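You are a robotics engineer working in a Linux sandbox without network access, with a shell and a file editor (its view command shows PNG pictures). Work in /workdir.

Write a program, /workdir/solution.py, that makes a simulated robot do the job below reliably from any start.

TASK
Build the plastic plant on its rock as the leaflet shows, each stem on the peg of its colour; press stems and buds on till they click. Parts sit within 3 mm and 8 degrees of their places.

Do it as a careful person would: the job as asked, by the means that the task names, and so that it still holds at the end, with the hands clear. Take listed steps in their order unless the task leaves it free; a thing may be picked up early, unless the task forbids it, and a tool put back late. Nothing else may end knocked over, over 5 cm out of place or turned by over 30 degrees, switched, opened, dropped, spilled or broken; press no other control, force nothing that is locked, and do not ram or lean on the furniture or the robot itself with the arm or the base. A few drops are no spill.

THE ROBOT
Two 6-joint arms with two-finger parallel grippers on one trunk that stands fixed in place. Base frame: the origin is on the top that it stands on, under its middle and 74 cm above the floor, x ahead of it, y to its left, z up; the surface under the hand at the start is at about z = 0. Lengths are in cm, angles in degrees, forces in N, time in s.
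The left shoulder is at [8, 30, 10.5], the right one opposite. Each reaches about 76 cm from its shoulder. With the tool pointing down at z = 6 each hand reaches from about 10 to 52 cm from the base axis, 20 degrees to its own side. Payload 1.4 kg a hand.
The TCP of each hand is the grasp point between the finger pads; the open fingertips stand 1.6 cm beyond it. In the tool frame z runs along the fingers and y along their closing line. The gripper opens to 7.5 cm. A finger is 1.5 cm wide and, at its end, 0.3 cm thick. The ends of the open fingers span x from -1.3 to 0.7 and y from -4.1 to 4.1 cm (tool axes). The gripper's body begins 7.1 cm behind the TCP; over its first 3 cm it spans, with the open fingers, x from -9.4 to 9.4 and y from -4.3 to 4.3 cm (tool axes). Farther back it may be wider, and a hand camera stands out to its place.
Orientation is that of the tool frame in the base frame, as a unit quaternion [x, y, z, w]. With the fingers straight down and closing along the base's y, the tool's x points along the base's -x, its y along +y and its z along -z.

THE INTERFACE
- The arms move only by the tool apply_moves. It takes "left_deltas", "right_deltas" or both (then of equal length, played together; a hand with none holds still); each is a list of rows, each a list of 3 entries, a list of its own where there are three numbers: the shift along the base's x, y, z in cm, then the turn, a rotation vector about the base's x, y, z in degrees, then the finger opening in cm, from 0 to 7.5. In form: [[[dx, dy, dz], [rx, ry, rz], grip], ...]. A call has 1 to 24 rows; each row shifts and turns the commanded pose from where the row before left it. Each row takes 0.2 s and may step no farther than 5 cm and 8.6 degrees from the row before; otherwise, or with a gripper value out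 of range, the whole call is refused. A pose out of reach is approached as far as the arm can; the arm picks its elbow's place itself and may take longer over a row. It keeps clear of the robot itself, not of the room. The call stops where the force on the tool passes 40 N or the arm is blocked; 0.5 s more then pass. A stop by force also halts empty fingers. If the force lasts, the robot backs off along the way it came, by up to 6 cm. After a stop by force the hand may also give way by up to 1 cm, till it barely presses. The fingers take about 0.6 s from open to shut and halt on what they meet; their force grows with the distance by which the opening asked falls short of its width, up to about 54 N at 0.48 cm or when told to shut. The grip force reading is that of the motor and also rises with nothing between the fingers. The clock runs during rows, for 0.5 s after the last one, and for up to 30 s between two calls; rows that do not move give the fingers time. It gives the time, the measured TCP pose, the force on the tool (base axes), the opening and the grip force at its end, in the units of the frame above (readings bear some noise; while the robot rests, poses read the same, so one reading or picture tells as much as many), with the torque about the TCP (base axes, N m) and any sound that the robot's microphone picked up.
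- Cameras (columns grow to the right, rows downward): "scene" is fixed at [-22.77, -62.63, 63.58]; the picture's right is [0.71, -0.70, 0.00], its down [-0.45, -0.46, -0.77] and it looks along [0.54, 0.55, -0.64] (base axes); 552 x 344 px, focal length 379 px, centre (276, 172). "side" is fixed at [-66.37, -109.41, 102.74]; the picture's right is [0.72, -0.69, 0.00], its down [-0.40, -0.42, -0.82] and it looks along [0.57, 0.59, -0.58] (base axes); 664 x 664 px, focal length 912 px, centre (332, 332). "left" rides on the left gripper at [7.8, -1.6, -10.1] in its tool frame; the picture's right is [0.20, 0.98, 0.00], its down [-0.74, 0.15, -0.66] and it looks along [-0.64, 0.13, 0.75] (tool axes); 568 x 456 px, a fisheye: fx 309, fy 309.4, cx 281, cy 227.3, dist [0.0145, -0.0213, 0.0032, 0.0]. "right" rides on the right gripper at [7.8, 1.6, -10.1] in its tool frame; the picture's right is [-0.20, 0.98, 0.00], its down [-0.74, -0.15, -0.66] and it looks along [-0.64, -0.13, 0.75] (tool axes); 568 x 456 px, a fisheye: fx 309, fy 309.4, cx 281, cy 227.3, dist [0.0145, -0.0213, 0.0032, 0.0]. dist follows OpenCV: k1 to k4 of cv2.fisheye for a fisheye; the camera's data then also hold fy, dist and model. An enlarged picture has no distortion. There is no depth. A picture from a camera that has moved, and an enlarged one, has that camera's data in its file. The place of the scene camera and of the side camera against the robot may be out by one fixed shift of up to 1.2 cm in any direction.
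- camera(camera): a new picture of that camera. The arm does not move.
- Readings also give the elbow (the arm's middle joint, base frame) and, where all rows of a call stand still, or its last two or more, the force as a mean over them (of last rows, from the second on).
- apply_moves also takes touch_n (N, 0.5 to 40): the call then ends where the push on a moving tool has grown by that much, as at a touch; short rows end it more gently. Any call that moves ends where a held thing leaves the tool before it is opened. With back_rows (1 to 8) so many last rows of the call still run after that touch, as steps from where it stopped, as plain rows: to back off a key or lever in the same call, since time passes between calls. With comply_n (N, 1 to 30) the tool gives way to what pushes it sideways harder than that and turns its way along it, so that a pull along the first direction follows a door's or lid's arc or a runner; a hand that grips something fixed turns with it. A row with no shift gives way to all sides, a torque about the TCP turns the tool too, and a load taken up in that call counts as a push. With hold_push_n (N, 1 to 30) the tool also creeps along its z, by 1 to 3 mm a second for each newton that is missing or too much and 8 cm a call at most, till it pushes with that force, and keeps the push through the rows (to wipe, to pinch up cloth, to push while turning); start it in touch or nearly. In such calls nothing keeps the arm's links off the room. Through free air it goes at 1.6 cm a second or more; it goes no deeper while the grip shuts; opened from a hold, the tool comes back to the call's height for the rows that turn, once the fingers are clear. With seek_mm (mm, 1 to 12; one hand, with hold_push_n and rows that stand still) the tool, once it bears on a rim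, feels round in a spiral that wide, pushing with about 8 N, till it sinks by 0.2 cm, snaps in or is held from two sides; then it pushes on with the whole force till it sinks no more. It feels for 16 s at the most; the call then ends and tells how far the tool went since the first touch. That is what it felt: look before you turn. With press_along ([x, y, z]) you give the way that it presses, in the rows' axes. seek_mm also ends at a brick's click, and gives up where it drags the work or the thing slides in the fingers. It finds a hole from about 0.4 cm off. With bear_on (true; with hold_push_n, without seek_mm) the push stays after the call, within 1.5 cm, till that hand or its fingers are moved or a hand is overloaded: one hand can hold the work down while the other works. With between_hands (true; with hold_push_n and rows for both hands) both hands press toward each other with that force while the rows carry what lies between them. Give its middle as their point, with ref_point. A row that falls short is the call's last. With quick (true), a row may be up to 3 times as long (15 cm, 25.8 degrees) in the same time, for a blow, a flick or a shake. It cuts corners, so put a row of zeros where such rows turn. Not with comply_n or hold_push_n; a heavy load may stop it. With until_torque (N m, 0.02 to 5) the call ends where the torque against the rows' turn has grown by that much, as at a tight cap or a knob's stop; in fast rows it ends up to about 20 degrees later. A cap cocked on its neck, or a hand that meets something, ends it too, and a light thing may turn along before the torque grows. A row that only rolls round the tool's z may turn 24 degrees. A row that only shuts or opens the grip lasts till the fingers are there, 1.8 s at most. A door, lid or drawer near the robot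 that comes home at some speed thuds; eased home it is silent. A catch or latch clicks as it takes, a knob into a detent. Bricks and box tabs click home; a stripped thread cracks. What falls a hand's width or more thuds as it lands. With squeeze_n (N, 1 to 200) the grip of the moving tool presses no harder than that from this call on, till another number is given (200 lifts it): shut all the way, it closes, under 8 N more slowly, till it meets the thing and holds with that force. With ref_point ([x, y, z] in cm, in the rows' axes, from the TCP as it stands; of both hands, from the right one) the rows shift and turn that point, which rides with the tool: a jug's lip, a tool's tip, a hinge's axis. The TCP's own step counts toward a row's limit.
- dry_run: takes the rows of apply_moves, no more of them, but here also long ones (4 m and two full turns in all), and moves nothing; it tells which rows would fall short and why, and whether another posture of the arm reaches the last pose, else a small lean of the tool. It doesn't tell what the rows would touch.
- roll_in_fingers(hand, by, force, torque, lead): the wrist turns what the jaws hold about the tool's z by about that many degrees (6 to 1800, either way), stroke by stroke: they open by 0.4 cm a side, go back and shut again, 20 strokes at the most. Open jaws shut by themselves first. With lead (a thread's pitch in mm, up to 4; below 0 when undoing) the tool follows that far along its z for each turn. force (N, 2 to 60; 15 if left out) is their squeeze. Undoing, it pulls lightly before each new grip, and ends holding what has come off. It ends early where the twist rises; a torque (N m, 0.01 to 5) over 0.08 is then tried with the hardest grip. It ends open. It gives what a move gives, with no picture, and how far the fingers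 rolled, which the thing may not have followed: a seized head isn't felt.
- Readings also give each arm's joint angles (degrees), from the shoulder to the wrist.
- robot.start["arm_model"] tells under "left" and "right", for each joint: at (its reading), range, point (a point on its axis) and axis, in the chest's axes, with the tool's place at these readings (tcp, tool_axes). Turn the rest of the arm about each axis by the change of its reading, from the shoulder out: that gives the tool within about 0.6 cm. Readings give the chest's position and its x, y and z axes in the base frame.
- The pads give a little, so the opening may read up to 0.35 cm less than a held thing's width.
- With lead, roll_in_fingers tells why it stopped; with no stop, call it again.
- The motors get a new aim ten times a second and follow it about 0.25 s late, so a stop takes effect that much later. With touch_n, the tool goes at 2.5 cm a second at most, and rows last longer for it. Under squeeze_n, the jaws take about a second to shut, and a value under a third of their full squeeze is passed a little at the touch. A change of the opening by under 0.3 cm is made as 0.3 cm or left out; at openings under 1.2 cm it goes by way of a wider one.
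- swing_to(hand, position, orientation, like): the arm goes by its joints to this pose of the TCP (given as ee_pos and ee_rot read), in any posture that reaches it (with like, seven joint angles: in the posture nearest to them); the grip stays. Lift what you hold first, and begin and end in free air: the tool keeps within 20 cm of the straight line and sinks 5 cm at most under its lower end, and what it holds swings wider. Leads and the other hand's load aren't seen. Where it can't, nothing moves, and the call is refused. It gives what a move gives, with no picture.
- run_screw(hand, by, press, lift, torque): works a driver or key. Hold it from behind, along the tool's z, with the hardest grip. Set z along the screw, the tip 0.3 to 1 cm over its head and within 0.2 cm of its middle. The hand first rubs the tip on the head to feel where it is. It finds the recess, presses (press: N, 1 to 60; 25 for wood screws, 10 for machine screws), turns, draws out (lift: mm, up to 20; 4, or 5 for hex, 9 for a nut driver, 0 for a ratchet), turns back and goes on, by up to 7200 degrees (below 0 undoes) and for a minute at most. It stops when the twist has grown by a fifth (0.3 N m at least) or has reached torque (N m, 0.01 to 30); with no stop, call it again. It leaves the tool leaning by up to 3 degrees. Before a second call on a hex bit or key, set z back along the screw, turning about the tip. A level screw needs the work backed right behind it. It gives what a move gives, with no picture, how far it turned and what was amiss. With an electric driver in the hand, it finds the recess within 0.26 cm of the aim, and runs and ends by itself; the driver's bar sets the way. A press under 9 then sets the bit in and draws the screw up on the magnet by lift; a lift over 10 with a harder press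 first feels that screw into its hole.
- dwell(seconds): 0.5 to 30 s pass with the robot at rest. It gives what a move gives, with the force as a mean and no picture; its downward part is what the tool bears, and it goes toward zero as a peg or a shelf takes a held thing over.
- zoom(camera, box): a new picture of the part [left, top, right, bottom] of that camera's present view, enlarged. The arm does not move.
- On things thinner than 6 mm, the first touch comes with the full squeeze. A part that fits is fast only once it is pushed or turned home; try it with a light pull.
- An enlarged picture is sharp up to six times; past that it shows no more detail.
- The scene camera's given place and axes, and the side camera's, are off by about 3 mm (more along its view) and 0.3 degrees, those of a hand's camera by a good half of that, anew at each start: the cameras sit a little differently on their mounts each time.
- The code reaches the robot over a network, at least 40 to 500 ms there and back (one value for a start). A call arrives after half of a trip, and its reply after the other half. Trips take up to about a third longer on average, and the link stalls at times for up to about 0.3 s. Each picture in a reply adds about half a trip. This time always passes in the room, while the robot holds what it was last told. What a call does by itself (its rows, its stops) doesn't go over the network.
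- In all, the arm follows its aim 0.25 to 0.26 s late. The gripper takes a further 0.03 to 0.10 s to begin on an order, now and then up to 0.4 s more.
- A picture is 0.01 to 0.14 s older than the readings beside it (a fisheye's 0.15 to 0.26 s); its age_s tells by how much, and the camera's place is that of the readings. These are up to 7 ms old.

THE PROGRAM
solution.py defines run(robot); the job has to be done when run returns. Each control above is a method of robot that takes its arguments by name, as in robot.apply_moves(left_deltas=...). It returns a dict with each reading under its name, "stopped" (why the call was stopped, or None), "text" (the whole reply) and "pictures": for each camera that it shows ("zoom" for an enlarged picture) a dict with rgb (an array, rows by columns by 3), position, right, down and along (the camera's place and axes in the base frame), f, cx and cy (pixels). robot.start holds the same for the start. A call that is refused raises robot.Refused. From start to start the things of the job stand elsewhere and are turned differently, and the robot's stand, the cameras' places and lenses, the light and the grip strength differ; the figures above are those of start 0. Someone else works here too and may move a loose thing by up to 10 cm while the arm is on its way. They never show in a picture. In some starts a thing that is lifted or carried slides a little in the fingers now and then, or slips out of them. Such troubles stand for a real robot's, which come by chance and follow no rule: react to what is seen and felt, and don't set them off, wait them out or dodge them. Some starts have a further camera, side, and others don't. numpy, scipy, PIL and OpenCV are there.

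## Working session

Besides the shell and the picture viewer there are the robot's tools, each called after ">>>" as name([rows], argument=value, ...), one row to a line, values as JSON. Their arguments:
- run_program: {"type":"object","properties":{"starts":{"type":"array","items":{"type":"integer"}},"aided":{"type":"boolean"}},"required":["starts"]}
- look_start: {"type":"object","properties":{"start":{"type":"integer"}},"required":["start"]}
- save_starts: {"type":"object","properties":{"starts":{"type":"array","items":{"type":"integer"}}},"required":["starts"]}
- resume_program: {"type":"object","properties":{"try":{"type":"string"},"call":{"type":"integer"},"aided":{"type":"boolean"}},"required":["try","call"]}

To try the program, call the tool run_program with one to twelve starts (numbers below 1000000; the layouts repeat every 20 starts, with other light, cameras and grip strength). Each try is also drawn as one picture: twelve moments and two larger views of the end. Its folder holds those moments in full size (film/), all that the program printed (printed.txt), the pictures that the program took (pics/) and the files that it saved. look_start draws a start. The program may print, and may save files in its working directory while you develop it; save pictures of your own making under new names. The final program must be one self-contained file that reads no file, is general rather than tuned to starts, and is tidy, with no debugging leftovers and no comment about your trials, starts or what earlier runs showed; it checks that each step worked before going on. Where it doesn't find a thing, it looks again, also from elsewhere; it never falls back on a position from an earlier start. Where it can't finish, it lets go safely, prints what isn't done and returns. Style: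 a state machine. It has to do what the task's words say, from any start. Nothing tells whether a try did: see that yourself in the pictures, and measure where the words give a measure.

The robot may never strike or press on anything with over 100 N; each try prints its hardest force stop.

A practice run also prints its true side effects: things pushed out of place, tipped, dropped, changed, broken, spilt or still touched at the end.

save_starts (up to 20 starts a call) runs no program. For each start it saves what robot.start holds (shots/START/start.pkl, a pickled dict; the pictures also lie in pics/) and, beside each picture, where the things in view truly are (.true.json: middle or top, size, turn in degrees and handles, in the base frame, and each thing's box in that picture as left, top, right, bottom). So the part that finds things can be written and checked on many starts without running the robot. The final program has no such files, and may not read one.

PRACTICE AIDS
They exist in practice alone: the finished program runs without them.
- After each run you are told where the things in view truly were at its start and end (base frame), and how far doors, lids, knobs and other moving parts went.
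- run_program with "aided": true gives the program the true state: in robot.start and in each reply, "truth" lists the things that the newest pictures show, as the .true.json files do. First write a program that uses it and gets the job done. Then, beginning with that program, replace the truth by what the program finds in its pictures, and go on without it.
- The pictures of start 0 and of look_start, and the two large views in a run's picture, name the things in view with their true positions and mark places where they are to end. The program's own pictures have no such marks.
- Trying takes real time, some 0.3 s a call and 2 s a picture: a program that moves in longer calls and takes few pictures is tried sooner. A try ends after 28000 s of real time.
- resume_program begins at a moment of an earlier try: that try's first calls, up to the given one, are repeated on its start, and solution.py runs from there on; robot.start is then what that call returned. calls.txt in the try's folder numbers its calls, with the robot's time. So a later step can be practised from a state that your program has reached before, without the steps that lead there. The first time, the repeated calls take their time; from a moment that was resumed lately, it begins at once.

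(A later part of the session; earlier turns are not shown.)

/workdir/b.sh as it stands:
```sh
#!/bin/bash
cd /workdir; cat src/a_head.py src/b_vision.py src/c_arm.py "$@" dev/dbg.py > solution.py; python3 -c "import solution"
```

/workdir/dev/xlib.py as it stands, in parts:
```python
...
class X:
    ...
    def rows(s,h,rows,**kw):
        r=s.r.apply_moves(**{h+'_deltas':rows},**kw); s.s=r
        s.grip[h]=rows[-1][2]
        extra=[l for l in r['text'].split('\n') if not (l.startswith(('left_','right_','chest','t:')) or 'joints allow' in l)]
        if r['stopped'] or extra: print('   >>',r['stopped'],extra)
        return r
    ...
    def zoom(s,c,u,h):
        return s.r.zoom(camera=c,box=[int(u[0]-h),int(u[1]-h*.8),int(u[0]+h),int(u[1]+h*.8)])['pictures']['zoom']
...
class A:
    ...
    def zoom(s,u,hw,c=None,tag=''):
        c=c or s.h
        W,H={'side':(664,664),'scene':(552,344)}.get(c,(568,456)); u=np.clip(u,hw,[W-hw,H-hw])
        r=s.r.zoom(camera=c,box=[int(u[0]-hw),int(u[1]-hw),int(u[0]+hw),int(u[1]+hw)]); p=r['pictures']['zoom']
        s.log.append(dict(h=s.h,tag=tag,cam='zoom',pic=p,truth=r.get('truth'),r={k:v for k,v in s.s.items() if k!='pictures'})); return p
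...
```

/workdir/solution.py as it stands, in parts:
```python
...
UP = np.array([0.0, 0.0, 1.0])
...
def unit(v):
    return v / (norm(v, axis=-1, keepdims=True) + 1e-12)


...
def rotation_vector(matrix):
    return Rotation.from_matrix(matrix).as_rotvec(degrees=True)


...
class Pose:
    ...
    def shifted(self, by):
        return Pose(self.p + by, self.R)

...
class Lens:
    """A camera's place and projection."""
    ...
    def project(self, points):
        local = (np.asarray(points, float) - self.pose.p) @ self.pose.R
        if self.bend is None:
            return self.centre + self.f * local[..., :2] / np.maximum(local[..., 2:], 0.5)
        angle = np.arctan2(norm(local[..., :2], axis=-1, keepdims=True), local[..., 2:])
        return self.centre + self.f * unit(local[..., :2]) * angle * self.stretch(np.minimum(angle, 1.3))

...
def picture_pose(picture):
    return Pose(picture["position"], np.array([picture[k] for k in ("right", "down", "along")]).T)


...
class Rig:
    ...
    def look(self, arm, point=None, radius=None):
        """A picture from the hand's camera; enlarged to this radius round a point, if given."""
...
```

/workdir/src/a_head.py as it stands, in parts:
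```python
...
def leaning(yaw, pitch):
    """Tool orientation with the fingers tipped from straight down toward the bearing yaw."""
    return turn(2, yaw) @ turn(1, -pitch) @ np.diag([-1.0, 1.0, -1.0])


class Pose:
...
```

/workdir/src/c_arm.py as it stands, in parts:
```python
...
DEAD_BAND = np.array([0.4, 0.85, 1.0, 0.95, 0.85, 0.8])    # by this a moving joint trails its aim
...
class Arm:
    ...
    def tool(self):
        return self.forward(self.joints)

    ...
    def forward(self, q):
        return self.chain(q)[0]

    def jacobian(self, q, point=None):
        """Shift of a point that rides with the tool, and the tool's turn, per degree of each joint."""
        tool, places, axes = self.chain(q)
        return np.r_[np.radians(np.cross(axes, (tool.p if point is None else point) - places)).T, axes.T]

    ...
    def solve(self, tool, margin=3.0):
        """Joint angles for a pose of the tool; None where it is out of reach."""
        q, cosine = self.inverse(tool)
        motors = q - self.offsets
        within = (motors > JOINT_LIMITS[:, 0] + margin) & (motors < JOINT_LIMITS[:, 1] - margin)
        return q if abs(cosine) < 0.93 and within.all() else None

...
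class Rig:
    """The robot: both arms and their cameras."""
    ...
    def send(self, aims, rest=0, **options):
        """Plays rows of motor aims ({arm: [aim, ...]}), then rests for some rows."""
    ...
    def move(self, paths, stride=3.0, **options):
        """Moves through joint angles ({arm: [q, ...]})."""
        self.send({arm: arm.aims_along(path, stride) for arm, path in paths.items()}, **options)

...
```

>>> run_program(starts=[3])

```text
start 3: the program ran to its end; ended at 342 s after 97 calls; force stops 0; side effects: none; picture: runs/017_start3/film.png
truly, at the start (base frame, cm): cast rock base middle [33.0, 2.0, 1.4], turned -90.0 degrees; broad green leaf ring middle [45.0, 18.8, 1.3], turned 90.0 degrees; feathery teal leaf ring middle [45.0, 26.7, 1.3], turned 113.0 degrees; feathery teal leaf ring middle [36.0, 26.7, 1.3], turned 136.0 degrees; red leaf ring middle [33.7, -22.7, 1.3], turned 159.0 degrees; small yellow leaf ring middle [33.8, -30.7, 1.3], turned -178.0 degrees; broad green leaf ring middle [36.0, 34.6, 1.3], turned 101.0 degrees; broad green leaf ring middle [36.0, 18.8, 1.3], turned 124.0 degrees; feathery teal leaf ring middle [27.0, 34.6, 1.3], turned 147.0 degrees; feathery teal leaf ring middle [27.0, 26.7, 1.3], turned 170.0 degrees; red leaf ring middle [16.2, -30.4, 0.9], turned -34.0 degrees; small yellow leaf ring middle [33.8, -14.7, 1.3], turned -144.0 degrees; broad green leaf ring middle [27.0, 18.8, 1.3], turned 112.0 degrees; red leaf ring middle [26.6, -14.6, 1.3], turned 135.0 degrees; small yellow leaf ring middle [26.7, -22.7, 1.3], turned 158.0 degrees; black plant stem middle [46.0, -30.7, 6.3], turned -90.0 degrees
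truly, at the end (base frame, cm): cast rock base middle [33.0, 2.0, 1.4], turned -90.0 degrees; broad green leaf ring middle [45.0, 18.8, 1.3], turned 90.0 degrees; feathery teal leaf ring middle [45.0, 26.7, 1.3], turned 113.0 degrees; feathery teal leaf ring middle [36.0, 26.7, 1.3], turned 136.0 degrees; red leaf ring middle [33.7, -22.7, 1.3], turned 159.0 degrees; small yellow leaf ring middle [33.8, -30.7, 1.3], turned -178.0 degrees; broad green leaf ring middle [36.0, 34.6, 1.3], turned 101.0 degrees; broad green leaf ring middle [36.0, 18.8, 1.3], turned 124.0 degrees; feathery teal leaf ring middle [27.0, 34.6, 1.3], turned 147.0 degrees; feathery teal leaf ring middle [27.0, 26.7, 1.3], turned 170.0 degrees; red leaf ring middle [16.2, -30.4, 0.9], turned -34.0 degrees; small yellow leaf ring middle [33.8, -14.7, 1.3], turned -144.0 degrees; broad green leaf ring middle [27.0, 18.8, 1.3], turned 112.0 degrees; red leaf ring middle [26.6, -14.6, 1.3], turned 135.0 degrees; small yellow leaf ring middle [26.7, -22.7, 1.3], turned 158.0 degrees; black plant stem middle [46.0, -30.7, 6.3], turned -90.0 degrees
fast    l mm mean [-0.8 -0.3 -2. ] sd [0.8 0.4 1.8] q [ 0.   0.3 -0.   0.2  0. ] [0.06 0.23 0.22 0.22 0.15]
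fast    r mm mean [-0.4  0.4 -1.5] sd [0.5 0.4 1.2] q [0.1 0.2 0.  0.1 0. ] [0.1  0.14 0.18 0.15 0.12]
slow    l mm mean [-1.   0.2 -1.8] sd [0.9 0.3 2.1] q [-0.1  0.2  0.   0.2 -0.1] [0.05 0.37 0.26 0.28 0.09]
slow    r mm mean [-0.1 -0.5 -1.4] sd [0.6 0.7 1.4] q [-0.1  0.3 -0.   0.1 -0.1] [0.15 0.15 0.22 0.18 0.21]
ease    l mm mean [-1.2  0.2 -1.6] sd [0.8 0.2 2.1] q [-0.   0.2  0.1  0.2 -0. ] [0.04 0.33 0.12 0.16 0.09]
ease    r mm mean [-0.  -0.5 -1.3] sd [0.3 0.5 1.1] q [-0.2  0.3 -0.1  0.1 -0.2] [0.13 0.17 0.16 0.14 0.15]
shakeS  l mm mean [-1.2  0.2 -1.5] sd [1.  0.5 2. ] q [-0.1  0.1  0.1  0.2 -0. ] [0.11 0.34 0.14 0.21 0.19]
shakeS  r mm mean [-0.1 -0.7 -1.8] sd [0.9 0.7 1.4] q [-0.1  0.2  0.2 -0.1 -0. ] [0.16 0.24 0.15 0.23 0.22]
shakeL  l mm mean [-1.   0.5 -2.7] sd [1.3 0.3 1.2] q [-0.1  0.3  0.1  0.1 -0. ] [0.04 0.14 0.17 0.19 0.14]
shakeL  r mm mean [ 0.6 -0.8 -1.5] sd [1.4 0.3 0.8] q [-0.1  0.4 -0.1  0.   0. ] [0.05 0.19 0.25 0.17 0.12]
shakeXL l mm mean [-1.3  0.5 -3.2] sd [1.2 0.3 1.1] q [-0.1  0.3  0.3 -0.  -0. ] [0.06 0.17 0.22 0.1  0.1 ]
shakeXL r mm mean [ 0.6 -1.1 -2. ] sd [0.8 0.3 0.8] q [-0.1  0.4 -0.1 -0.   0. ] [0.06 0.12 0.16 0.13 0.13]
tap     l mm mean [-0.6  0.4 -1.9] sd [0.6 0.3 2.4] q [-0.   0.3 -0.   0.1  0. ] [0.07 0.36 0.08 0.13 0.14]
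tap     r mm mean [ 0.6 -1.6 -2.5] sd [0.5 0.6 1.6] q [-0.2  0.5 -0.1  0.  -0. ] [0.11 0.27 0.14 0.13 0.1 ]
tap2    l mm mean [-0.2 -0.1 -2. ] sd [1.2 0.3 2. ] q [ 0.1  0.4 -0.1  0.1  0.1] [0.06 0.25 0.19 0.24 0.1 ]
tap2    r mm mean [ 0.4 -1.4 -1.9] sd [1.  0.4 2.2] q [-0.2  0.4 -0.1  0.  -0. ] [0.13 0.25 0.31 0.12 0.15]
real time 189 cpu 2
```

```bash
cd /workdir && cat > tmp/a.py <<'E'
import sys,glob,pickle,numpy as np
np.set_printoptions(precision=1,suppress=True,linewidth=220)
M=pickle.load(open('runs/016_start2/moves.pkl','rb'))
for m in M:
    A=m['aims']
    if m['side']=='right' and len(A)>=5 and np.allclose(A[-2],A[-3]) and np.allclose(A[-2],A[-5]) and 16<m['n']<85:
        print(m['n'],len(A)-4,'at',m['aim'][1:4],'want',(m['aim']-m['m0'])[:4],'lead',(A[-2]-A[-1])[:4],'err',(m['m']-m['aim'])[:5],m['force'])
E
python3 tmp/a.py
```

```text
18 26 at [-57.7 151.   21.1] want [ 32.1 -35.1  42.5 -48.1] lead [ 0.4 -0.9  1.  -0.9] err [-0.5 -0.   0.3 -0.2 -0.7] [-0.2  0.5 -0.5]
29 30 at [-22.5 108.3  69.3] want [-31.3  35.2 -43.   48.4] lead [-0.4 -0.9  1.   1. ] err [-0.  -0.6  0.4 -0.   0.3] [-0.9 -0.6  0. ]
29 16 at [-15.3 134.   39.5] want [ 33.8   7.7  25.3 -29.8] lead [ 0.4  0.8  1.  -1. ] err [ 0.1  0.5  0.2 -0.3  0.3] [ 0.1  1.6 -0.3]
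30 2 at [-13. 135.  36.] want [-0.8  1.9  0.7 -3.1] lead [-0.4  0.8  1.  -1. ] err [ 0.2  0.2 -0.  -0.   0.3] [ 0.5  1.8 -0.2]
30 2 at [ -9.9 136.6  31.3] want [-0.2  2.9  1.6 -4.7] lead [-0.4  0.8  1.  -0.9] err [ 0.1  0.  -0.1  1.2  0.3] [ 0.3 -0.9  1.7]
30 1 at [ -9.9 136.6  31.3] want [-0.1 -0.   0.1 -1.2] lead [-0.3 -0.1  0.4 -0.9] err [ 0.  -0.  -0.   1.1  0.2] [-1.1  0.5  0.4]
30 1 at [ -9.9 136.6  31.3] want [-0.   0.   0.  -1.1] lead [-0.1  0.1  0.1 -0.9] err [ 0.1 -0.   0.   0.6  0.1] [-1.2  0.1  0.7]
30 1 at [ -9.9 136.6  31.3] want [-0.1  0.  -0.  -0.6] lead [-0.2  0.  -0.2 -0.9] err [ 0.   0.  -0.   0.7  0.1] [-0.2 -0.1 -0.1]
30 4 at [-12.4 131.4  39.6] want [ 0.  -2.5 -5.3  7.7] lead [ 0.  -0.8 -1.   1. ] err [ 0.   0.2  0.   0.2 -0. ] [-0.8 -0.5 -0.7]
31 24 at [ 9.9 91.6 56.6] want [  6.5  22.  -39.8  16.8] lead [ 0.4 -0.8  1.  -1. ] err [ 0.   0.6  0.3 -0.1  0.1] [1.6 2.1 0.5]
33 1 at [ 9.7 94.  55.2] want [-0.  -0.8  2.2 -1.3] lead [-0.1 -0.8  1.  -1. ] err [-0.1  0.3  1.1 -1.  -0. ] [-0.1  0.  -1.8]
35 1 at [10.  93.9 55.4] want [ 0.  -0.  -1.2  1.2] lead [ 0.  -0.1 -1.   1. ] err [ 0.   0.1  0.8 -0.8  0.1] [ 0.  -0.4 -1. ]
37 1 at [10.1 93.9 55.4] want [-0.  -0.  -0.7  0.8] lead [-0. -0. -1.  1.] err [ 0.   0.   0.7 -0.7  0. ] [-1.6 -2.  -1.7]
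39 1 at [10.1 93.9 55.4] want [ 0.  -0.  -0.8  0.8] lead [ 0. -0. -1.  1.] err [-0.  -0.   0.   0.2  0. ] [ 0.1  0.2 -0.1]
45 2 at [11.  93.8 55.3] want [0.  0.8 0.  0. ] lead [0.  0.8 0.  0. ] err [ 0.1 -0.2  0.1 -0.1  0.1] [-0.8 -0.9 -0.3]
46 4 at [10.9 96.1 52.9] want [-0.   0.1  2.2 -2.3] lead [-0.   0.4  1.  -1. ] err [ 0.   0.   0.1 -0.2 -0.1] [-0.6 -1.1 -0.5]
47 5 at [  2.1 101.5  56.3] want [-0.  -8.8  5.3  3.5] lead [-0.  -0.9  1.   1. ] err [ 0.1  0.6  0.1 -0.4  0. ] [-0.6  0.6 -1. ]
48 16 at [-22.6 108.4  69.2] want [-39.8 -25.2   6.8  13.4] lead [-0.4 -0.8  1.   1. ] err [-0.7  0.1 -0.5  0.  -0.2] [ 0.   0.2 -0.2]
48 16 at [ -1.6 122.5  37.1] want [ 26.5  20.9  14.6 -32.1] lead [ 0.4  0.8  1.  -1. ] err [-0.1 -0.1 -0.1  0.3 -0.2] [-1.1 -0.6 -0.6]
49 2 at [  0.9 123.   34.2] want [-0.1  2.6  0.5 -3.1] lead [-0.2  0.8  1.  -1. ] err [ 0.   0.3 -0.3  0.1 -0.1] [-0.8 -0.5 -0.8]
49 2 at [  3.8 124.   30.3] want [-0.   2.6  1.4 -4.1] lead [-0.1  0.9  1.  -0.9] err [ 0.   0.1 -0.   0.1  0. ] [-1.6 -1.3 -0.4]
49 4 at [  1.5 119.2  37.6] want [ 0.  -2.4 -4.8  7.2] lead [ 0.  -0.8 -1.   1. ] err [-0.1  0.4  0.6 -0.3 -0.1] [-0.1  0.1 -1.2]
50 22 at [ 9.9 91.5 56.6] want [ 14.1   8.1 -28.2  19.4] lead [ 0.4 -0.8  1.  -1. ] err [-0.   1.1 -0.4  0.  -0.2] [2.1 2.9 0.1]
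52 1 at [10.4 93.1 55.4] want [-0.2 -0.7  1.9 -1.2] lead [-0.4 -0.8  1.  -1. ] err [-0.1  0.6 -0.3 -0.  -0.1] [2.1 1.  0.4]
56 1 at [10.9 92.2 56.1] want [ 0.   0.  -0.7  0.6] lead [ 0.  0. -1.  1.] err [-0.   0.1 -0.   0.1  0.2] [-1.6 -0.1 -0.8]
66 3 at [12.1 92.3 56.4] want [0.  1.2 0.  0. ] lead [0.  0.8 0.  0. ] err [-0.   0.2 -0.  -0.  -0. ] [-1.2 -0.1 -0.5]
67 4 at [12.4 94.4 54.1] want [-0.   0.1  2.2 -2.3] lead [-0.   0.4  1.  -1. ] err [ 0.  -0.1 -0.4  0.2  0.1] [-0.6  0.   0.4]
68 5 at [ 3.5 99.6 57.6] want [-0.1 -8.8  5.5  3.3] lead [-0.2 -0.9  1.   1. ] err [-0.2  0.7 -0.3 -0.  -0.1] [0.6 1.  0.7]
69 15 at [-22.6 108.4  69.2] want [-38.8 -26.7   9.   11.6] lead [-0.4 -0.9  1.   1. ] err [ 0.1 -0.3  0.4 -0.2  0.1] [-0.1  0.4 -0.6]
69 14 at [  2.8 117.6  37.6] want [ -7.1  25.7   8.8 -31.4] lead [-0.4  0.8  1.  -1. ] err [-0.2  0.   0.4 -0.5 -0.1] [-0.4 -0.6  0.6]
70 2 at [  4.9 117.8  35.4] want [-0.6  2.  -0.3 -1.7] lead [-0.4  0.8 -1.  -1. ] err [ 0.1 -0.   0.1 -0.2  0.1] [0.3 0.2 0.6]
70 2 at [  7.6 118.7  31.7] want [-0.1  2.8  0.8 -3.5] lead [-0.3  0.9  1.  -0.9] err [-0.   0.3 -0.1 -0.1 -0. ] [ 0.   1.  -0.5]
70 1 at [  7.6 118.7  31.7] want [ 0.  -0.3  0.1  0.1] lead [ 0.  -0.8  0.8  0.9] err [ 0.1  0.3 -0.1 -0.2 -0. ] [-1.3  0.3 -0.3]
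70 1 at [  7.6 118.7  31.7] want [-0.1 -0.3  0.1  0.2] lead [-0.1 -0.8  0.7  1. ] err [ 0.1  0.3 -0.  -0.3  0. ] [ 0.2 -0.2 -0.7]
70 1 at [  7.6 118.7  31.7] want [-0.1 -0.3  0.   0.3] lead [-0.4 -0.8  0.   1. ] err [ 0.1  0.3 -0.  -0.2  0. ] [-0.4 -0.5  0.2]
70 4 at [  5.7 114.   38.4] want [ 0.  -2.2 -4.7  6.9] lead [ 0.  -0.8 -1.   1. ] err [ 0.   1.2 -0.5  0.4 -0.1] [ 2.5  0.3 -0.9]
71 27 at [10.3 90.7 57.1] want [ 47.4   3.4 -22.8  18.3] lead [ 0.4 -0.8  1.  -1. ] err [ 0.2  1.  -0.  -0.3  0.2] [2.8 2.1 1.9]
73 1 at [12.  89.8 58.5] want [-1.1  0.8 -0.9  1.7] lead [-0.4  0.8 -1.   1. ] err [-0.3  0.1  0.1 -0.2 -0.1] [-2.2 -3.2 -1.1]
75 2 at [10.  92.8 55.5] want [ 0.3 -2.1  2.9 -2.8] lead [ 0.4 -0.8  1.  -1. ] err [-0.2  1.  -0.5  0.1  0. ] [ 1.1 -1.1 -1.9]
77 1 at [11.  91.2 56.6] want [ 0.  0. -1.  1.] lead [ 0.   0.1 -1.   1. ] err [-0.1  0.  -0.2 -0.1 -0.1] [-2.3 -2.  -1.9]
81 1 at [10.8 91.6 56.7] want [ 1.5 -0.3  0.5 -0.3] lead [ 0.4 -0.8  1.  -1. ] err [-0.1  0.2 -0.3 -0.  -0.1] [1.  1.1 0.9]
83 2 at [12.1 89.7 58.5] want [-0.9  1.1 -1.5  1.8] lead [-0.4  0.8 -1.   1. ] err [-0.1  0.3 -0.3  0.2  0.1] [-1.6 -1.  -1.4]
```

```bash
cd /workdir && cat > dev/x3.py <<'E'
def run(robot):
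    rig=Rig(robot); L,R=rig.arms
    C={L:Pose([33,9,12],leaning(-38,22)),R:Pose([32,-12,14],leaning(35,22))}
    rig.move({a:[a.solve(C[a])] for a in rig.arms})
    sel=np.array([0,0,0,1,1,0.]); B=DEAD_BAND*sel
    def shake(g,amps): return [g+B*x*(-1)**i for i,x in enumerate(amps)]+[g]
    profs={
     '3.0':lambda g:shake(g,np.linspace(3,1.2,12)),
     '4.0':lambda g:shake(g,np.linspace(4,1.2,12)),
     '4.0short':lambda g:shake(g,np.linspace(4,1.4,8)),
     '3.5long':lambda g:shake(g,np.linspace(3.5,1.2,18)),
     '2row':lambda g:[g+B*x*(-1)**i for i,x in enumerate(np.linspace(2.0,1.0,7)) for _ in(0,1)]+[g],
    }
    for name,f in profs.items():
        rng=np.random.default_rng(1); E={a:[] for a in rig.arms}; D=[]; base={a:a.aim.copy() for a in rig.arms}; P={a:a.forward(base[a]).p for a in rig.arms}
        for t in range(14):
            d=rng.uniform(-.5,.5,6)*sel; D.append(d[3:5])
            rig.send({a:f(base[a]+d) for a in rig.arms})
            for a in rig.arms: E[a].append(np.linalg.solve(a.jacobian(base[a])[:3,[3,4,1]],a.tool.p-P[a])[:2])
        D=np.array(D)
        for a in rig.arms:
            e=np.array(E[a]); print(name.ljust(9),a.side[0],'mean',(e-D).mean(0),'sd',(e-D).std(0),'slope',np.array([np.polyfit(D[:,j],e[:,j],1)[0] for j in(0,1)]))
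E
./b.sh dev/x3.py
```

```text
(no output)
```

>>> run_program(starts=[2])

```text
start 2: the program ran to its end; ended at 293 s after 71 calls; force stops 0; side effects: none; picture: runs/018_start2/film.png
truly, at the start (base frame, cm): cast rock base middle [33.0, 2.0, 1.4], turned -90.0 degrees; broad green leaf ring middle [45.0, 18.8, 1.3], turned 90.0 degrees; feathery teal leaf ring middle [45.0, 26.7, 1.3], turned 113.0 degrees; feathery teal leaf ring middle [36.0, 26.7, 1.3], turned 136.0 degrees; red leaf ring middle [33.7, -22.7, 1.3], turned 159.0 degrees; small yellow leaf ring middle [33.8, -30.7, 1.3], turned -178.0 degrees; broad green leaf ring middle [36.0, 34.6, 1.3], turned 101.0 degrees; broad green leaf ring middle [36.0, 18.8, 1.3], turned 124.0 degrees; feathery teal leaf ring middle [27.0, 34.6, 1.3], turned 147.0 degrees; feathery teal leaf ring middle [27.0, 26.7, 1.3], turned 170.0 degrees; red leaf ring middle [15.5, -33.1, 0.9], turned -100.0 degrees; small yellow leaf ring middle [33.8, -14.7, 1.3], turned -144.0 degrees; broad green leaf ring middle [27.0, 18.8, 1.3], turned 112.0 degrees; red leaf ring middle [26.6, -14.6, 1.3], turned 135.0 degrees; small yellow leaf ring middle [26.7, -22.7, 1.3], turned 158.0 degrees; black plant stem middle [46.0, -30.7, 6.3], turned -90.0 degrees
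truly, at the end (base frame, cm): cast rock base middle [33.0, 2.0, 1.4], turned -90.0 degrees; broad green leaf ring middle [45.0, 18.8, 1.3], turned 90.0 degrees; feathery teal leaf ring middle [45.0, 26.7, 1.3], turned 113.0 degrees; feathery teal leaf ring middle [36.0, 26.7, 1.3], turned 136.0 degrees; red leaf ring middle [33.7, -22.7, 1.3], turned 159.0 degrees; small yellow leaf ring middle [33.8, -30.7, 1.3], turned -178.0 degrees; broad green leaf ring middle [36.0, 34.6, 1.3], turned 101.0 degrees; broad green leaf ring middle [36.0, 18.8, 1.3], turned 124.0 degrees; feathery teal leaf ring middle [27.0, 34.6, 1.3], turned 147.0 degrees; feathery teal leaf ring middle [27.0, 26.7, 1.3], turned 170.0 degrees; red leaf ring middle [15.5, -33.1, 0.9], turned -100.0 degrees; small yellow leaf ring middle [33.8, -14.7, 1.3], turned -144.0 degrees; broad green leaf ring middle [27.0, 18.8, 1.3], turned 112.0 degrees; red leaf ring middle [26.6, -14.6, 1.3], turned 135.0 degrees; small yellow leaf ring middle [26.7, -22.7, 1.3], turned 158.0 degrees; black plant stem middle [46.0, -30.7, 6.3], turned -90.0 degrees
3.0       l mean [0.29 0.37] sd [0.2  0.15] slope [0.53 0.75]
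3.0       r mean [0.26 0.12] sd [0.13 0.17] slope [0.93 0.77]
4.0       l mean [0.15 0.1 ] sd [0.25 0.16] slope [0.92 0.82]
4.0       r mean [-0.   -0.03] sd [0.18 0.16] slope [0.96 0.63]
4.0short  l mean [0.28 0.3 ] sd [0.15 0.16] slope [1.   1.29]
4.0short  r mean [ 0.19 -0.06] sd [0.17 0.14] slope [1.1  0.85]
3.5long   l mean [0.34 0.18] sd [0.17 0.1 ] slope [0.74 0.99]
3.5long   r mean [ 0.19 -0.36] sd [0.14 0.14] slope [1.15 0.73]
2row      l mean [0.39 0.24] sd [0.2  0.12] slope [1.34 1.11]
2row      r mean [ 0.08 -0.54] sd [0.2  0.12] slope [1.27 0.91]
real time 151 cpu 2
```

```bash
cd /workdir && ls runs/005_start7/pics | head -40; ls start0/pics; python3 -c "
import json
d=json.load(open('shots/0/pics/'+[f for f in __import__('os').listdir('shots/0/pics') if 'scene' in f and 'true' in f][0])); print(str(d)[:1500])"
```

```text
000_left.json
000_left.png
000_right.json
000_right.png
000_scene.json
000_scene.png
000_side.json
000_side.png
020_left.json
020_left.png
021_zoom.json
021_zoom.png
022_zoom.json
022_zoom.png
023_zoom.json
023_zoom.png
025_zoom.json
025_zoom.png
026_zoom.json
026_zoom.png
027_zoom.json
027_zoom.png
033_right.json
033_right.png
034_zoom.json
034_zoom.png
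035_zoom.json
035_zoom.png
037_zoom.json
037_zoom.png
038_zoom.json
038_zoom.png
039_zoom.json
039_zoom.png
040_zoom.json
040_zoom.png
000_left.json
000_left.png
000_right.json
000_right.png
000_scene.json
000_scene.png
000_side.json
000_side.png
{'time_s': 0.0, 'things': [{'name': 'cast rock base', 'centre': [33.0, -8.0, 1.4], 'size': [21.3, 8.8, 2.8], 'yaw': -90.0, 'tilt': 0, 'foot_top_z': [0.0, 2.8], 'box': [250, 146, 318, 188]}, {'name': 'broad green leaf ring', 'centre': [45.0, 8.8, 1.3], 'size': [6.2, 5.4, 1.8], 'yaw': 90.0, 'tilt': 0, 'foot_top_z': [0.4, 2.2], 'box': [261, 119, 280, 129]}, {'name': 'feathery teal leaf ring', 'centre': [45.0, 16.7, 1.3], 'size': [5.8, 5.4, 1.8], 'yaw': 113.0, 'tilt': 0, 'foot_top_z': [0.4, 2.2], 'box': [245, 110, 262, 119]}, {'name': 'feathery teal leaf ring', 'centre': [36.0, 16.7, 1.3], 'size': [5.8, 5.4, 1.8], 'yaw': 136.0, 'tilt': 0, 'foot_top_z': [0.4, 2.2], 'box': [223, 121, 240, 130]}, {'name': 'red leaf ring', 'centre': [33.7, -32.7, 1.3], 'size': [4.8, 4.9, 1.8], 'yaw': 159.0, 'tilt': 0, 'foot_top_z': [0.4, 2.2], 'box': [352, 204, 373, 220]}, {'name': 'small yellow leaf ring', 'centre': [33.8, -40.7, 1.3], 'size': [4.2, 4.2, 1.8], 'yaw': -178.0, 'tilt': 0, 'foot_top_z': [0.4, 2.2], 'box': [384, 224, 403, 238]}, {'name': 'broad green leaf ring', 'centre': [36.0, 24.6, 1.3], 'size': [6.2, 5.4, 1.8], 'yaw': 101.0, 'tilt': 0, 'foot_top_z': [0.4, 2.2], 'box': [207, 111, 224, 121]}, {'name': 'broad green leaf ring', 'centre': [36.0, 8.8, 1.3], 'size': [6.2, 5.4, 1.8], 'yaw': 124.0, 'tilt': 0, 'foot_top_z': [0.4, 2.2], 'box': [239, 130, 259, 142]}, {'name': 'feathery teal leaf ring', 'centre': [27.0, 24.6, 1.3], 'size': [5.8, 5.4, 1.8], 'yaw': 147.0, 'tilt': 0, 'foot_top_z': [
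```

```bash
cd /workdir && python3 -c "
import cv2,numpy as np
fs=['020_left','021_zoom','022_zoom','023_zoom']
ims=[cv2.resize(cv2.imread(f'runs/005_start7/pics/{f}.png'),None,fx=1,fy=1) for f in fs]
o=np.zeros((1140,1140,3),np.uint8)
for i,im in enumerate(ims): o[570*(i//2):570*(i//2)+im.shape[0],570*(i%2):570*(i%2)+im.shape[1]]=im[::-1,::-1][:570,:570]
cv2.imwrite('tmp/m.png',o)"
```

```text
(no output)
```

View /workdir/tmp/m.png

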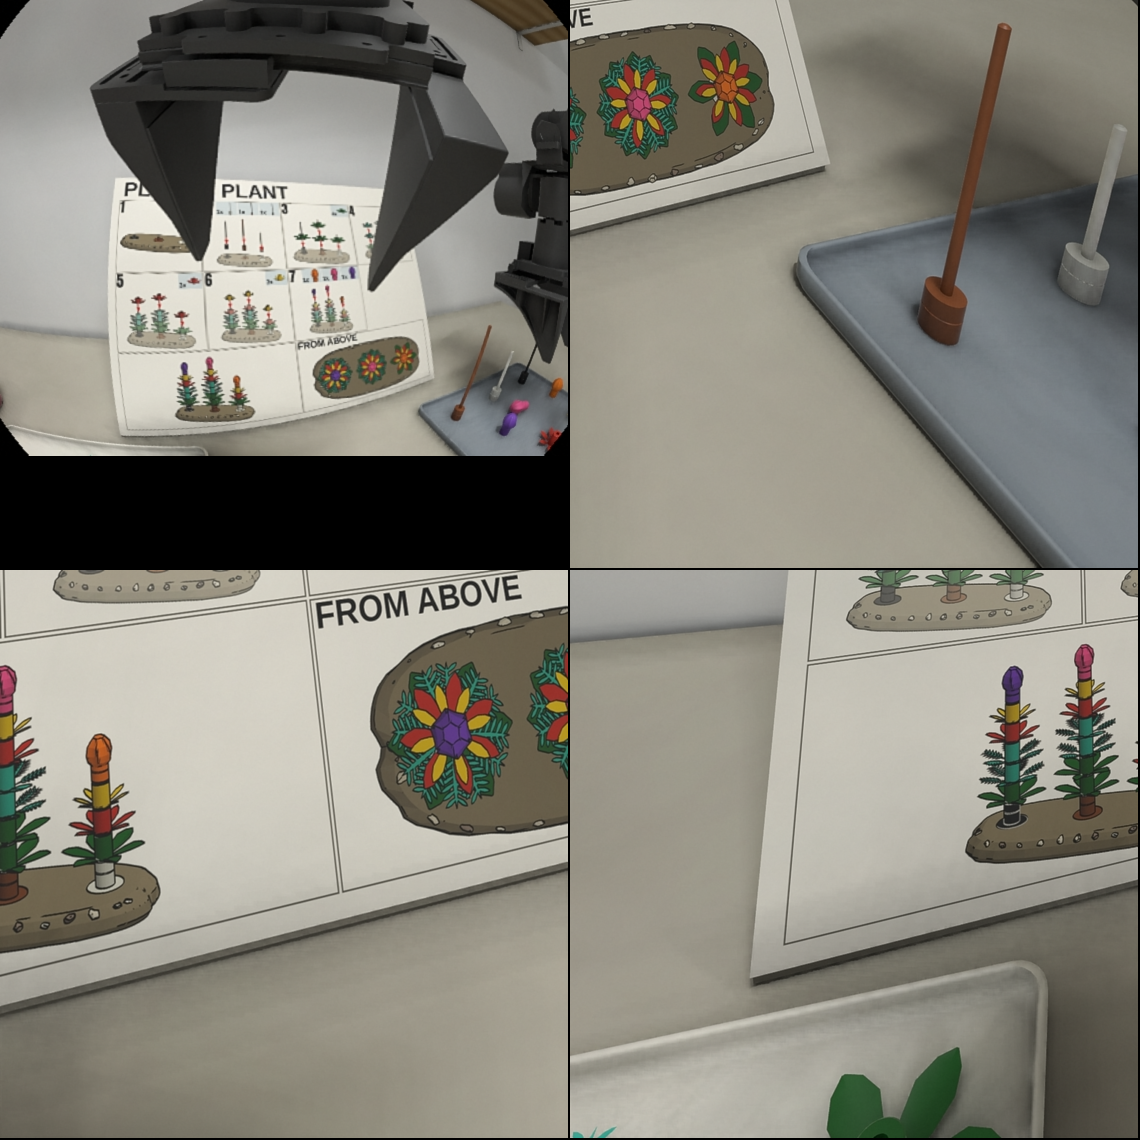

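```bash
cd /workdir && cat > tmp/a.py <<'E'
import sys,json,cv2,numpy as np
sys.path.insert(0,'/workdir')
import solution as S
outs=[]
for f in('021_zoom','022_zoom'):
    j=json.load(open(f'runs/005_start7/pics/{f}.json')); j['rgb']=cv2.imread(f'runs/005_start7/pics/{f}.png')
    if 'position' not in j: print(j.keys())
    L=S.Lens(j,S.picture_pose(j))
    up=S.unit(np.array([.45,0,1.])); u,v=np.meshgrid(np.arange(1000)/50,np.arange(500)/50)
    P=np.array([50,-3,0.])+u[...,None]*np.array([0,-1,0])+(11-v)[...,None]*up
    outs.append(cv2.remap(j['rgb'],L.project(P).astype(np.float32),None,cv2.INTER_CUBIC))
cv2.imwrite('tmp/m.png',np.vstack(outs))
E
python3 tmp/a.py
```

```text
(no output)
```

View /workdir/tmp/m.png

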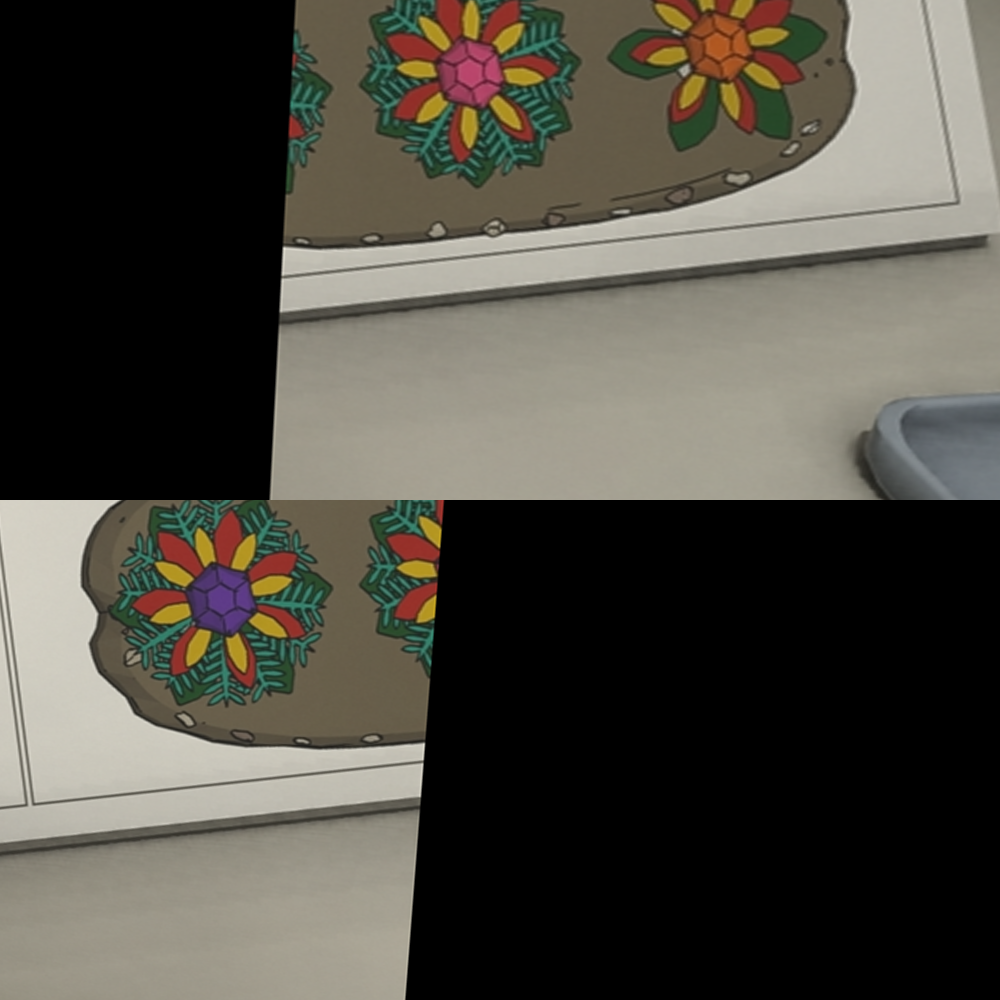

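```bash
cd /workdir && python3 -c "
import pickle,numpy as np
np.set_printoptions(precision=1,suppress=True,linewidth=220)
L=pickle.load(open('runs/011_start3/log.pkl','rb'))
print(len(L),type(L[0]),{k:(type(v).__name__) for k,v in L[0].items()})
for i,e in enumerate(L):
    p=e.get('pic') or e.get('picture')
    print(i,e.get('side'),np.array(p['position']),np.array(p['along']).round(2).tolist(),end=' | ' if i%2==0 else '\n')
"; grep -rh -A3 -i "dry" runs/00[3-9]*/printed.txt | head -20 | cut -c1-400; python3 - <<'E'
import json,glob
for s in range(20):
    seen={}
    for f in glob.glob(f'/workdir/shots/{s}/pics/*.true.json'):
        for t in json.load(open(f))['things']: seen[(t['name'],tuple(t['centre']))]=t
    print(s,[(k[0][:5],k[1],t['tilt']) for k,t in seen.items() if 'rock' in k[0] or ('ring' in k[0] and (abs(k[1][2]-1.3)>.05 or t['tilt']))],len(seen))
E
```

```text
0 [('cast ', (33.0, -8.0, 1.4), 0), ('red l', (12.4, -42.7, 0.9), 0)] 16
1 [('cast ', (33.3, -7.7, 1.4), 0), ('red l', (21.2, -50.6, 0.9), 0)] 16
2 [('cast ', (33.0, 2.0, 1.4), 0), ('red l', (15.5, -33.1, 0.9), 0)] 16
3 [('cast ', (33.0, 2.0, 1.4), 0), ('red l', (16.2, -30.4, 0.9), 0)] 16
4 [('cast ', (33.4, 2.4, 1.4), 0), ('red l', (25.3, -39.7, 0.9), 0)] 16
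5 [('cast ', (33.0, -8.0, 1.4), 0), ('red l', (11.4, -41.2, 0.9), 0)] 16
6 [('cast ', (33.0, 22.0, 1.4), 0), ('red l', (9.8, -12.0, 0.9), 0)] 16
7 [('cast ', (33.0, -3.0, 1.4), 0), ('red l', (26.5, -41.7, 1.0), 16)] 16
8 [('cast ', (33.0, 2.0, 1.4), 0), ('red l', (17.9, -39.5, 0.9), 0)] 16
9 [('cast ', (33.0, 2.0, 1.4), 0)] 16
10 [('cast ', (33.0, 2.0, 1.4), 0), ('red l', (16.4, -37.0, 0.9), 0)] 16
11 [('cast ', (33.0, 2.0, 1.4), 0), ('red l', (16.1, -38.4, 0.9), 0)] 16
12 [('cast ', (33.0, 2.0, 1.4), 0), ('red l', (23.5, -39.4, 0.9), 0)] 16
13 [('cast ', (33.0, -8.0, 1.4), 0), ('red l', (13.9, -44.4, 0.9), 0)] 16
14 [('cast ', (33.4, 1.9, 1.4), 0)] 16
15 [('cast ', (33.0, 7.0, 1.4), 0)] 16
16 [('cast ', (33.0, 2.0, 1.4), 0), ('red l', (17.3, -31.3, 0.9), 0)] 16
17 [('cast ', (33.0, 2.0, 1.4), 0)] 16
18 [('cast ', (33.0, 2.0, 1.4), 0)] 16
19 [('cast ', (33.0, 2.0, 1.4), 0), ('red l', (30.1, -39.8, 0.9), 0)] 16Traceback (most recent call last):
  File "<string>", line 5, in <module>
    print(len(L),type(L[0]),{k:(type(v).__name__) for k,v in L[0].items()})
                      ~^^^
KeyError: 0
```

```bash
cd /workdir && python3 -c "
import pickle,numpy as np
np.set_printoptions(precision=1,suppress=True,linewidth=220)
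L=pickle.load(open('runs/011_start3/log.pkl','rb'))
print({k:(type(v).__name__,len(v)) for k,v in L.items()})
for k,v in L.items():
    if isinstance(v,list): print(k,type(v[0]), {a:type(b).__name__ for a,b in v[0].items()} if isinstance(v[0],dict) else [type(x) for x in v[0]])
" | cut -c1-700; grep -n "dry_run" dev/*.py | head -5 | cut -c1-200
```

```text
{'log': ('list', 108), 'start': ('dict', 24)}
log <class 'dict'> {'h': 'str', 'tag': 'str', 'qc': 'ndarray', 'xc': 'ndarray', 'Rc': 'ndarray', 'r': 'dict'}
```

```bash
cd /workdir && python3 -c "
import pickle,numpy as np
np.set_printoptions(precision=1,suppress=True,linewidth=220)
L=pickle.load(open('runs/011_start3/log.pkl','rb'))['log']
n=0
for i,e in enumerate(L):
    P=e['r'].get('pictures') or e.get('pics')
    if P:
        p=list(P.values())[0]; n+=1
        if n<30: print(i,e['h'],e['tag'],list(p.keys())[:3],np.array(p['position']),np.array(p['along']).round(2).tolist())
print([ (i,list(e.keys())) for i,e in enumerate(L[:3])], L[1]['r'].keys())
" | cut -c1-300; ls runs/011_start3/pics | head -4
```

```text
[(0, ['h', 'tag', 'qc', 'xc', 'Rc', 'r']), (1, ['h', 'tag', 'qc', 'xc', 'Rc', 'r']), (2, ['h', 'tag', 'qc', 'xc', 'Rc', 'r'])] dict_keys(['stopped', 'text', 't', 'left_ee_pos', 'left_ee_rot', 'left_force', 'left_moment', 'left_gripper_width', 'left_grip_force', 'left_joint angles', 'left_elbow', 'ri
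000_left.json
000_left.png
000_right.json
000_right.png
```

```bash
cd /workdir && cat > dev/x3.py <<'E'
def run(robot):
    rig=Rig(robot); L,R=rig.arms
    rig.move({a:[a.solve(Pose([24,-30*a.sign,16],leaning(0,10)))] for a in rig.arms})
    first=True
    for r in (10,13,17):
      for th in (22,5,-15):
        out=[]
        for dy in (0,40,65,90,112):
            g=Pose([6+r,-30,2.5],leaning(dy,th)); q=R.solve(g)
            if q is None: out.append('--'); continue
            a=R.aim; rows=[]
            for q1 in (R.solve(g.shifted(UP*8)),q):
                if q1 is None: continue
                A,B=R.forward(a),R.forward(q1); rows.append([(B.p-A.p).tolist(),rotation_vector(B.R@A.R.T).tolist(),2.5]); a=q1
            rep=robot.dry_run(right_deltas=rows)
            if first: print({k:v for k,v in rep.items()}); first=False
            out.append(f'{dy}:'+rep['text'][:150].replace('\n',' '))
        print(r,th,out)
    yaw=-20
    rig.move({R:[R.solve(Pose([22,-12,24],leaning(30,20)))],L:[L.solve(Pose([20,2,30],leaning(-100,45)))]})
    rig.look(L)
    robot.camera(camera='scene')
    try: robot.zoom(camera='scene',box=[150,130,350,330])
    except Exception as e: print(e)
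E
./b.sh dev/x3.py; sed -i 's/^    rig.move({R:\[R.solve(Pose(\[22,-12,24\].*$/    pass/' solution.py
```

```text
(no output)
```

>>> run_program(starts=[9])

```text
start 9: the program ran to its end; ended at 11 s after 46 calls; force stops 0; side effects: none; picture: runs/019_start9/film.png
truly, at the start (base frame, cm): cast rock base middle [33.0, 2.0, 1.4], turned -90.0 degrees; broad green leaf ring middle [45.0, 18.8, 1.3], turned 90.0 degrees; feathery teal leaf ring middle [45.0, 26.7, 1.3], turned 113.0 degrees; feathery teal leaf ring middle [36.0, 26.7, 1.3], turned 136.0 degrees; red leaf ring middle [33.7, -22.7, 1.3], turned 159.0 degrees; small yellow leaf ring middle [33.8, -30.7, 1.3], turned -178.0 degrees; broad green leaf ring middle [36.0, 34.6, 1.3], turned 101.0 degrees; broad green leaf ring middle [36.0, 18.8, 1.3], turned 124.0 degrees; feathery teal leaf ring middle [27.0, 34.6, 1.3], turned 147.0 degrees; feathery teal leaf ring middle [27.0, 26.7, 1.3], turned 170.0 degrees; red leaf ring middle [26.6, -30.7, 1.3], turned -167.0 degrees; small yellow leaf ring middle [33.8, -14.7, 1.3], turned -144.0 degrees; broad green leaf ring middle [27.0, 18.8, 1.3], turned 112.0 degrees; red leaf ring middle [26.6, -14.6, 1.3], turned 135.0 degrees; small yellow leaf ring middle [26.7, -22.7, 1.3], turned 158.0 degrees; black plant stem middle [46.0, -30.7, 6.3], turned -90.0 degrees
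truly, at the end (base frame, cm): cast rock base middle [33.0, 2.0, 1.4], turned -90.0 degrees; broad green leaf ring middle [45.0, 18.8, 1.3], turned 90.0 degrees; feathery teal leaf ring middle [45.0, 26.7, 1.3], turned 113.0 degrees; feathery teal leaf ring middle [36.0, 26.7, 1.3], turned 136.0 degrees; red leaf ring middle [33.7, -22.7, 1.3], turned 159.0 degrees; small yellow leaf ring middle [33.8, -30.7, 1.3], turned -178.0 degrees; broad green leaf ring middle [36.0, 34.6, 1.3], turned 101.0 degrees; broad green leaf ring middle [36.0, 18.8, 1.3], turned 124.0 degrees; feathery teal leaf ring middle [27.0, 34.6, 1.3], turned 147.0 degrees; feathery teal leaf ring middle [27.0, 26.7, 1.3], turned 170.0 degrees; red leaf ring middle [26.6, -30.7, 1.3], turned -167.0 degrees; small yellow leaf ring middle [33.8, -14.7, 1.3], turned -144.0 degrees; broad green leaf ring middle [27.0, 18.8, 1.3], turned 112.0 degrees; red leaf ring middle [26.6, -14.6, 1.3], turned 135.0 degrees; small yellow leaf ring middle [26.7, -22.7, 1.3], turned 158.0 degrees; black plant stem middle [46.0, -30.7, 6.3], turned -90.0 degrees
d meet the robot's body; short by 5.3 cm and 39.0 degrees; no clear posture reaches the last po"]
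13 22 ["0:right hand would fall short: row 1, 2 (row 1: the arm would meet the robot's body; short by 1.2 cm and 2.0 degrees; no clear posture reaches the last ", "40:right hand would fall short: row 2 (row 2: the arm would meet the robot's body; short by 4.1 cm and 0.0 degrees; no clear posture reaches the last pos", "65:right hand would fall short: row 2 (row 2: the arm would meet the robot's body; short by 5.4 cm and 0.0 degrees; no clear posture reaches the last pos", "90:right hand would fall short: row 2 (row 2: the arm would meet the robot's body; short by 3.1 cm and 0.0 degrees; no clear posture reaches the last pos", '--']
13 5 ["0:right hand would fall short: row 2 (row 2: the arm would meet the robot's body; short by 6.3 cm and 0.0 degrees; no clear posture reaches the last pos", "40:right hand would fall short: row 2 (row 2: the arm would meet the robot's body; short by 1.2 cm and 0.0 degrees; no clear posture reaches the last pos", '65:every row is in reach', "90:right hand would fall short: row 2 (row 2: the arm would meet the robot's body; short by 3.1 cm and 0.0 degrees; no clear posture reaches the last pos", "112:right hand would fall short: row 2 (row 2: the arm would meet the robot's body; short by 5.5 cm and 0.0 degrees; no clear posture reaches the last pos"]
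13 -15 ["0:right hand would fall short: row 2 (row 2: the arm would meet the robot's body; short by 0.8 cm and 0.0 degrees; no clear posture reaches the last pos", '40:every row is in reach', '65:every row is in reach', '90:every row is in reach', "112:right hand would fall short: row 2 (row 2: the arm would meet the robot's body; short by 6.9 cm and 0.0 degrees; no clear posture reaches the last pos"]
17 22 ["0:right hand would fall short: row 2 (row 2: the arm would meet the robot's body; short by 7.3 cm and 0.0 degrees; no clear posture reaches the last pos", '40:every row is in reach', '65:every row is in reach', '90:every row is in reach', '--']
17 5 ["0:right hand would fall short: row 2 (row 2: the arm would meet the robot's body; short by 1.0 cm and 0.0 degrees; no clear posture reaches the last pos", '40:every row is in reach', '65:every row is in reach', '90:every row is in reach', '112:every row is in reach']
17 -15 ['0:every row is in reach', '40:every row is in reach', '65:every row is in reach', '90:every row is in reach', '112:every row is in reach']
real time 9 cpu 1
```

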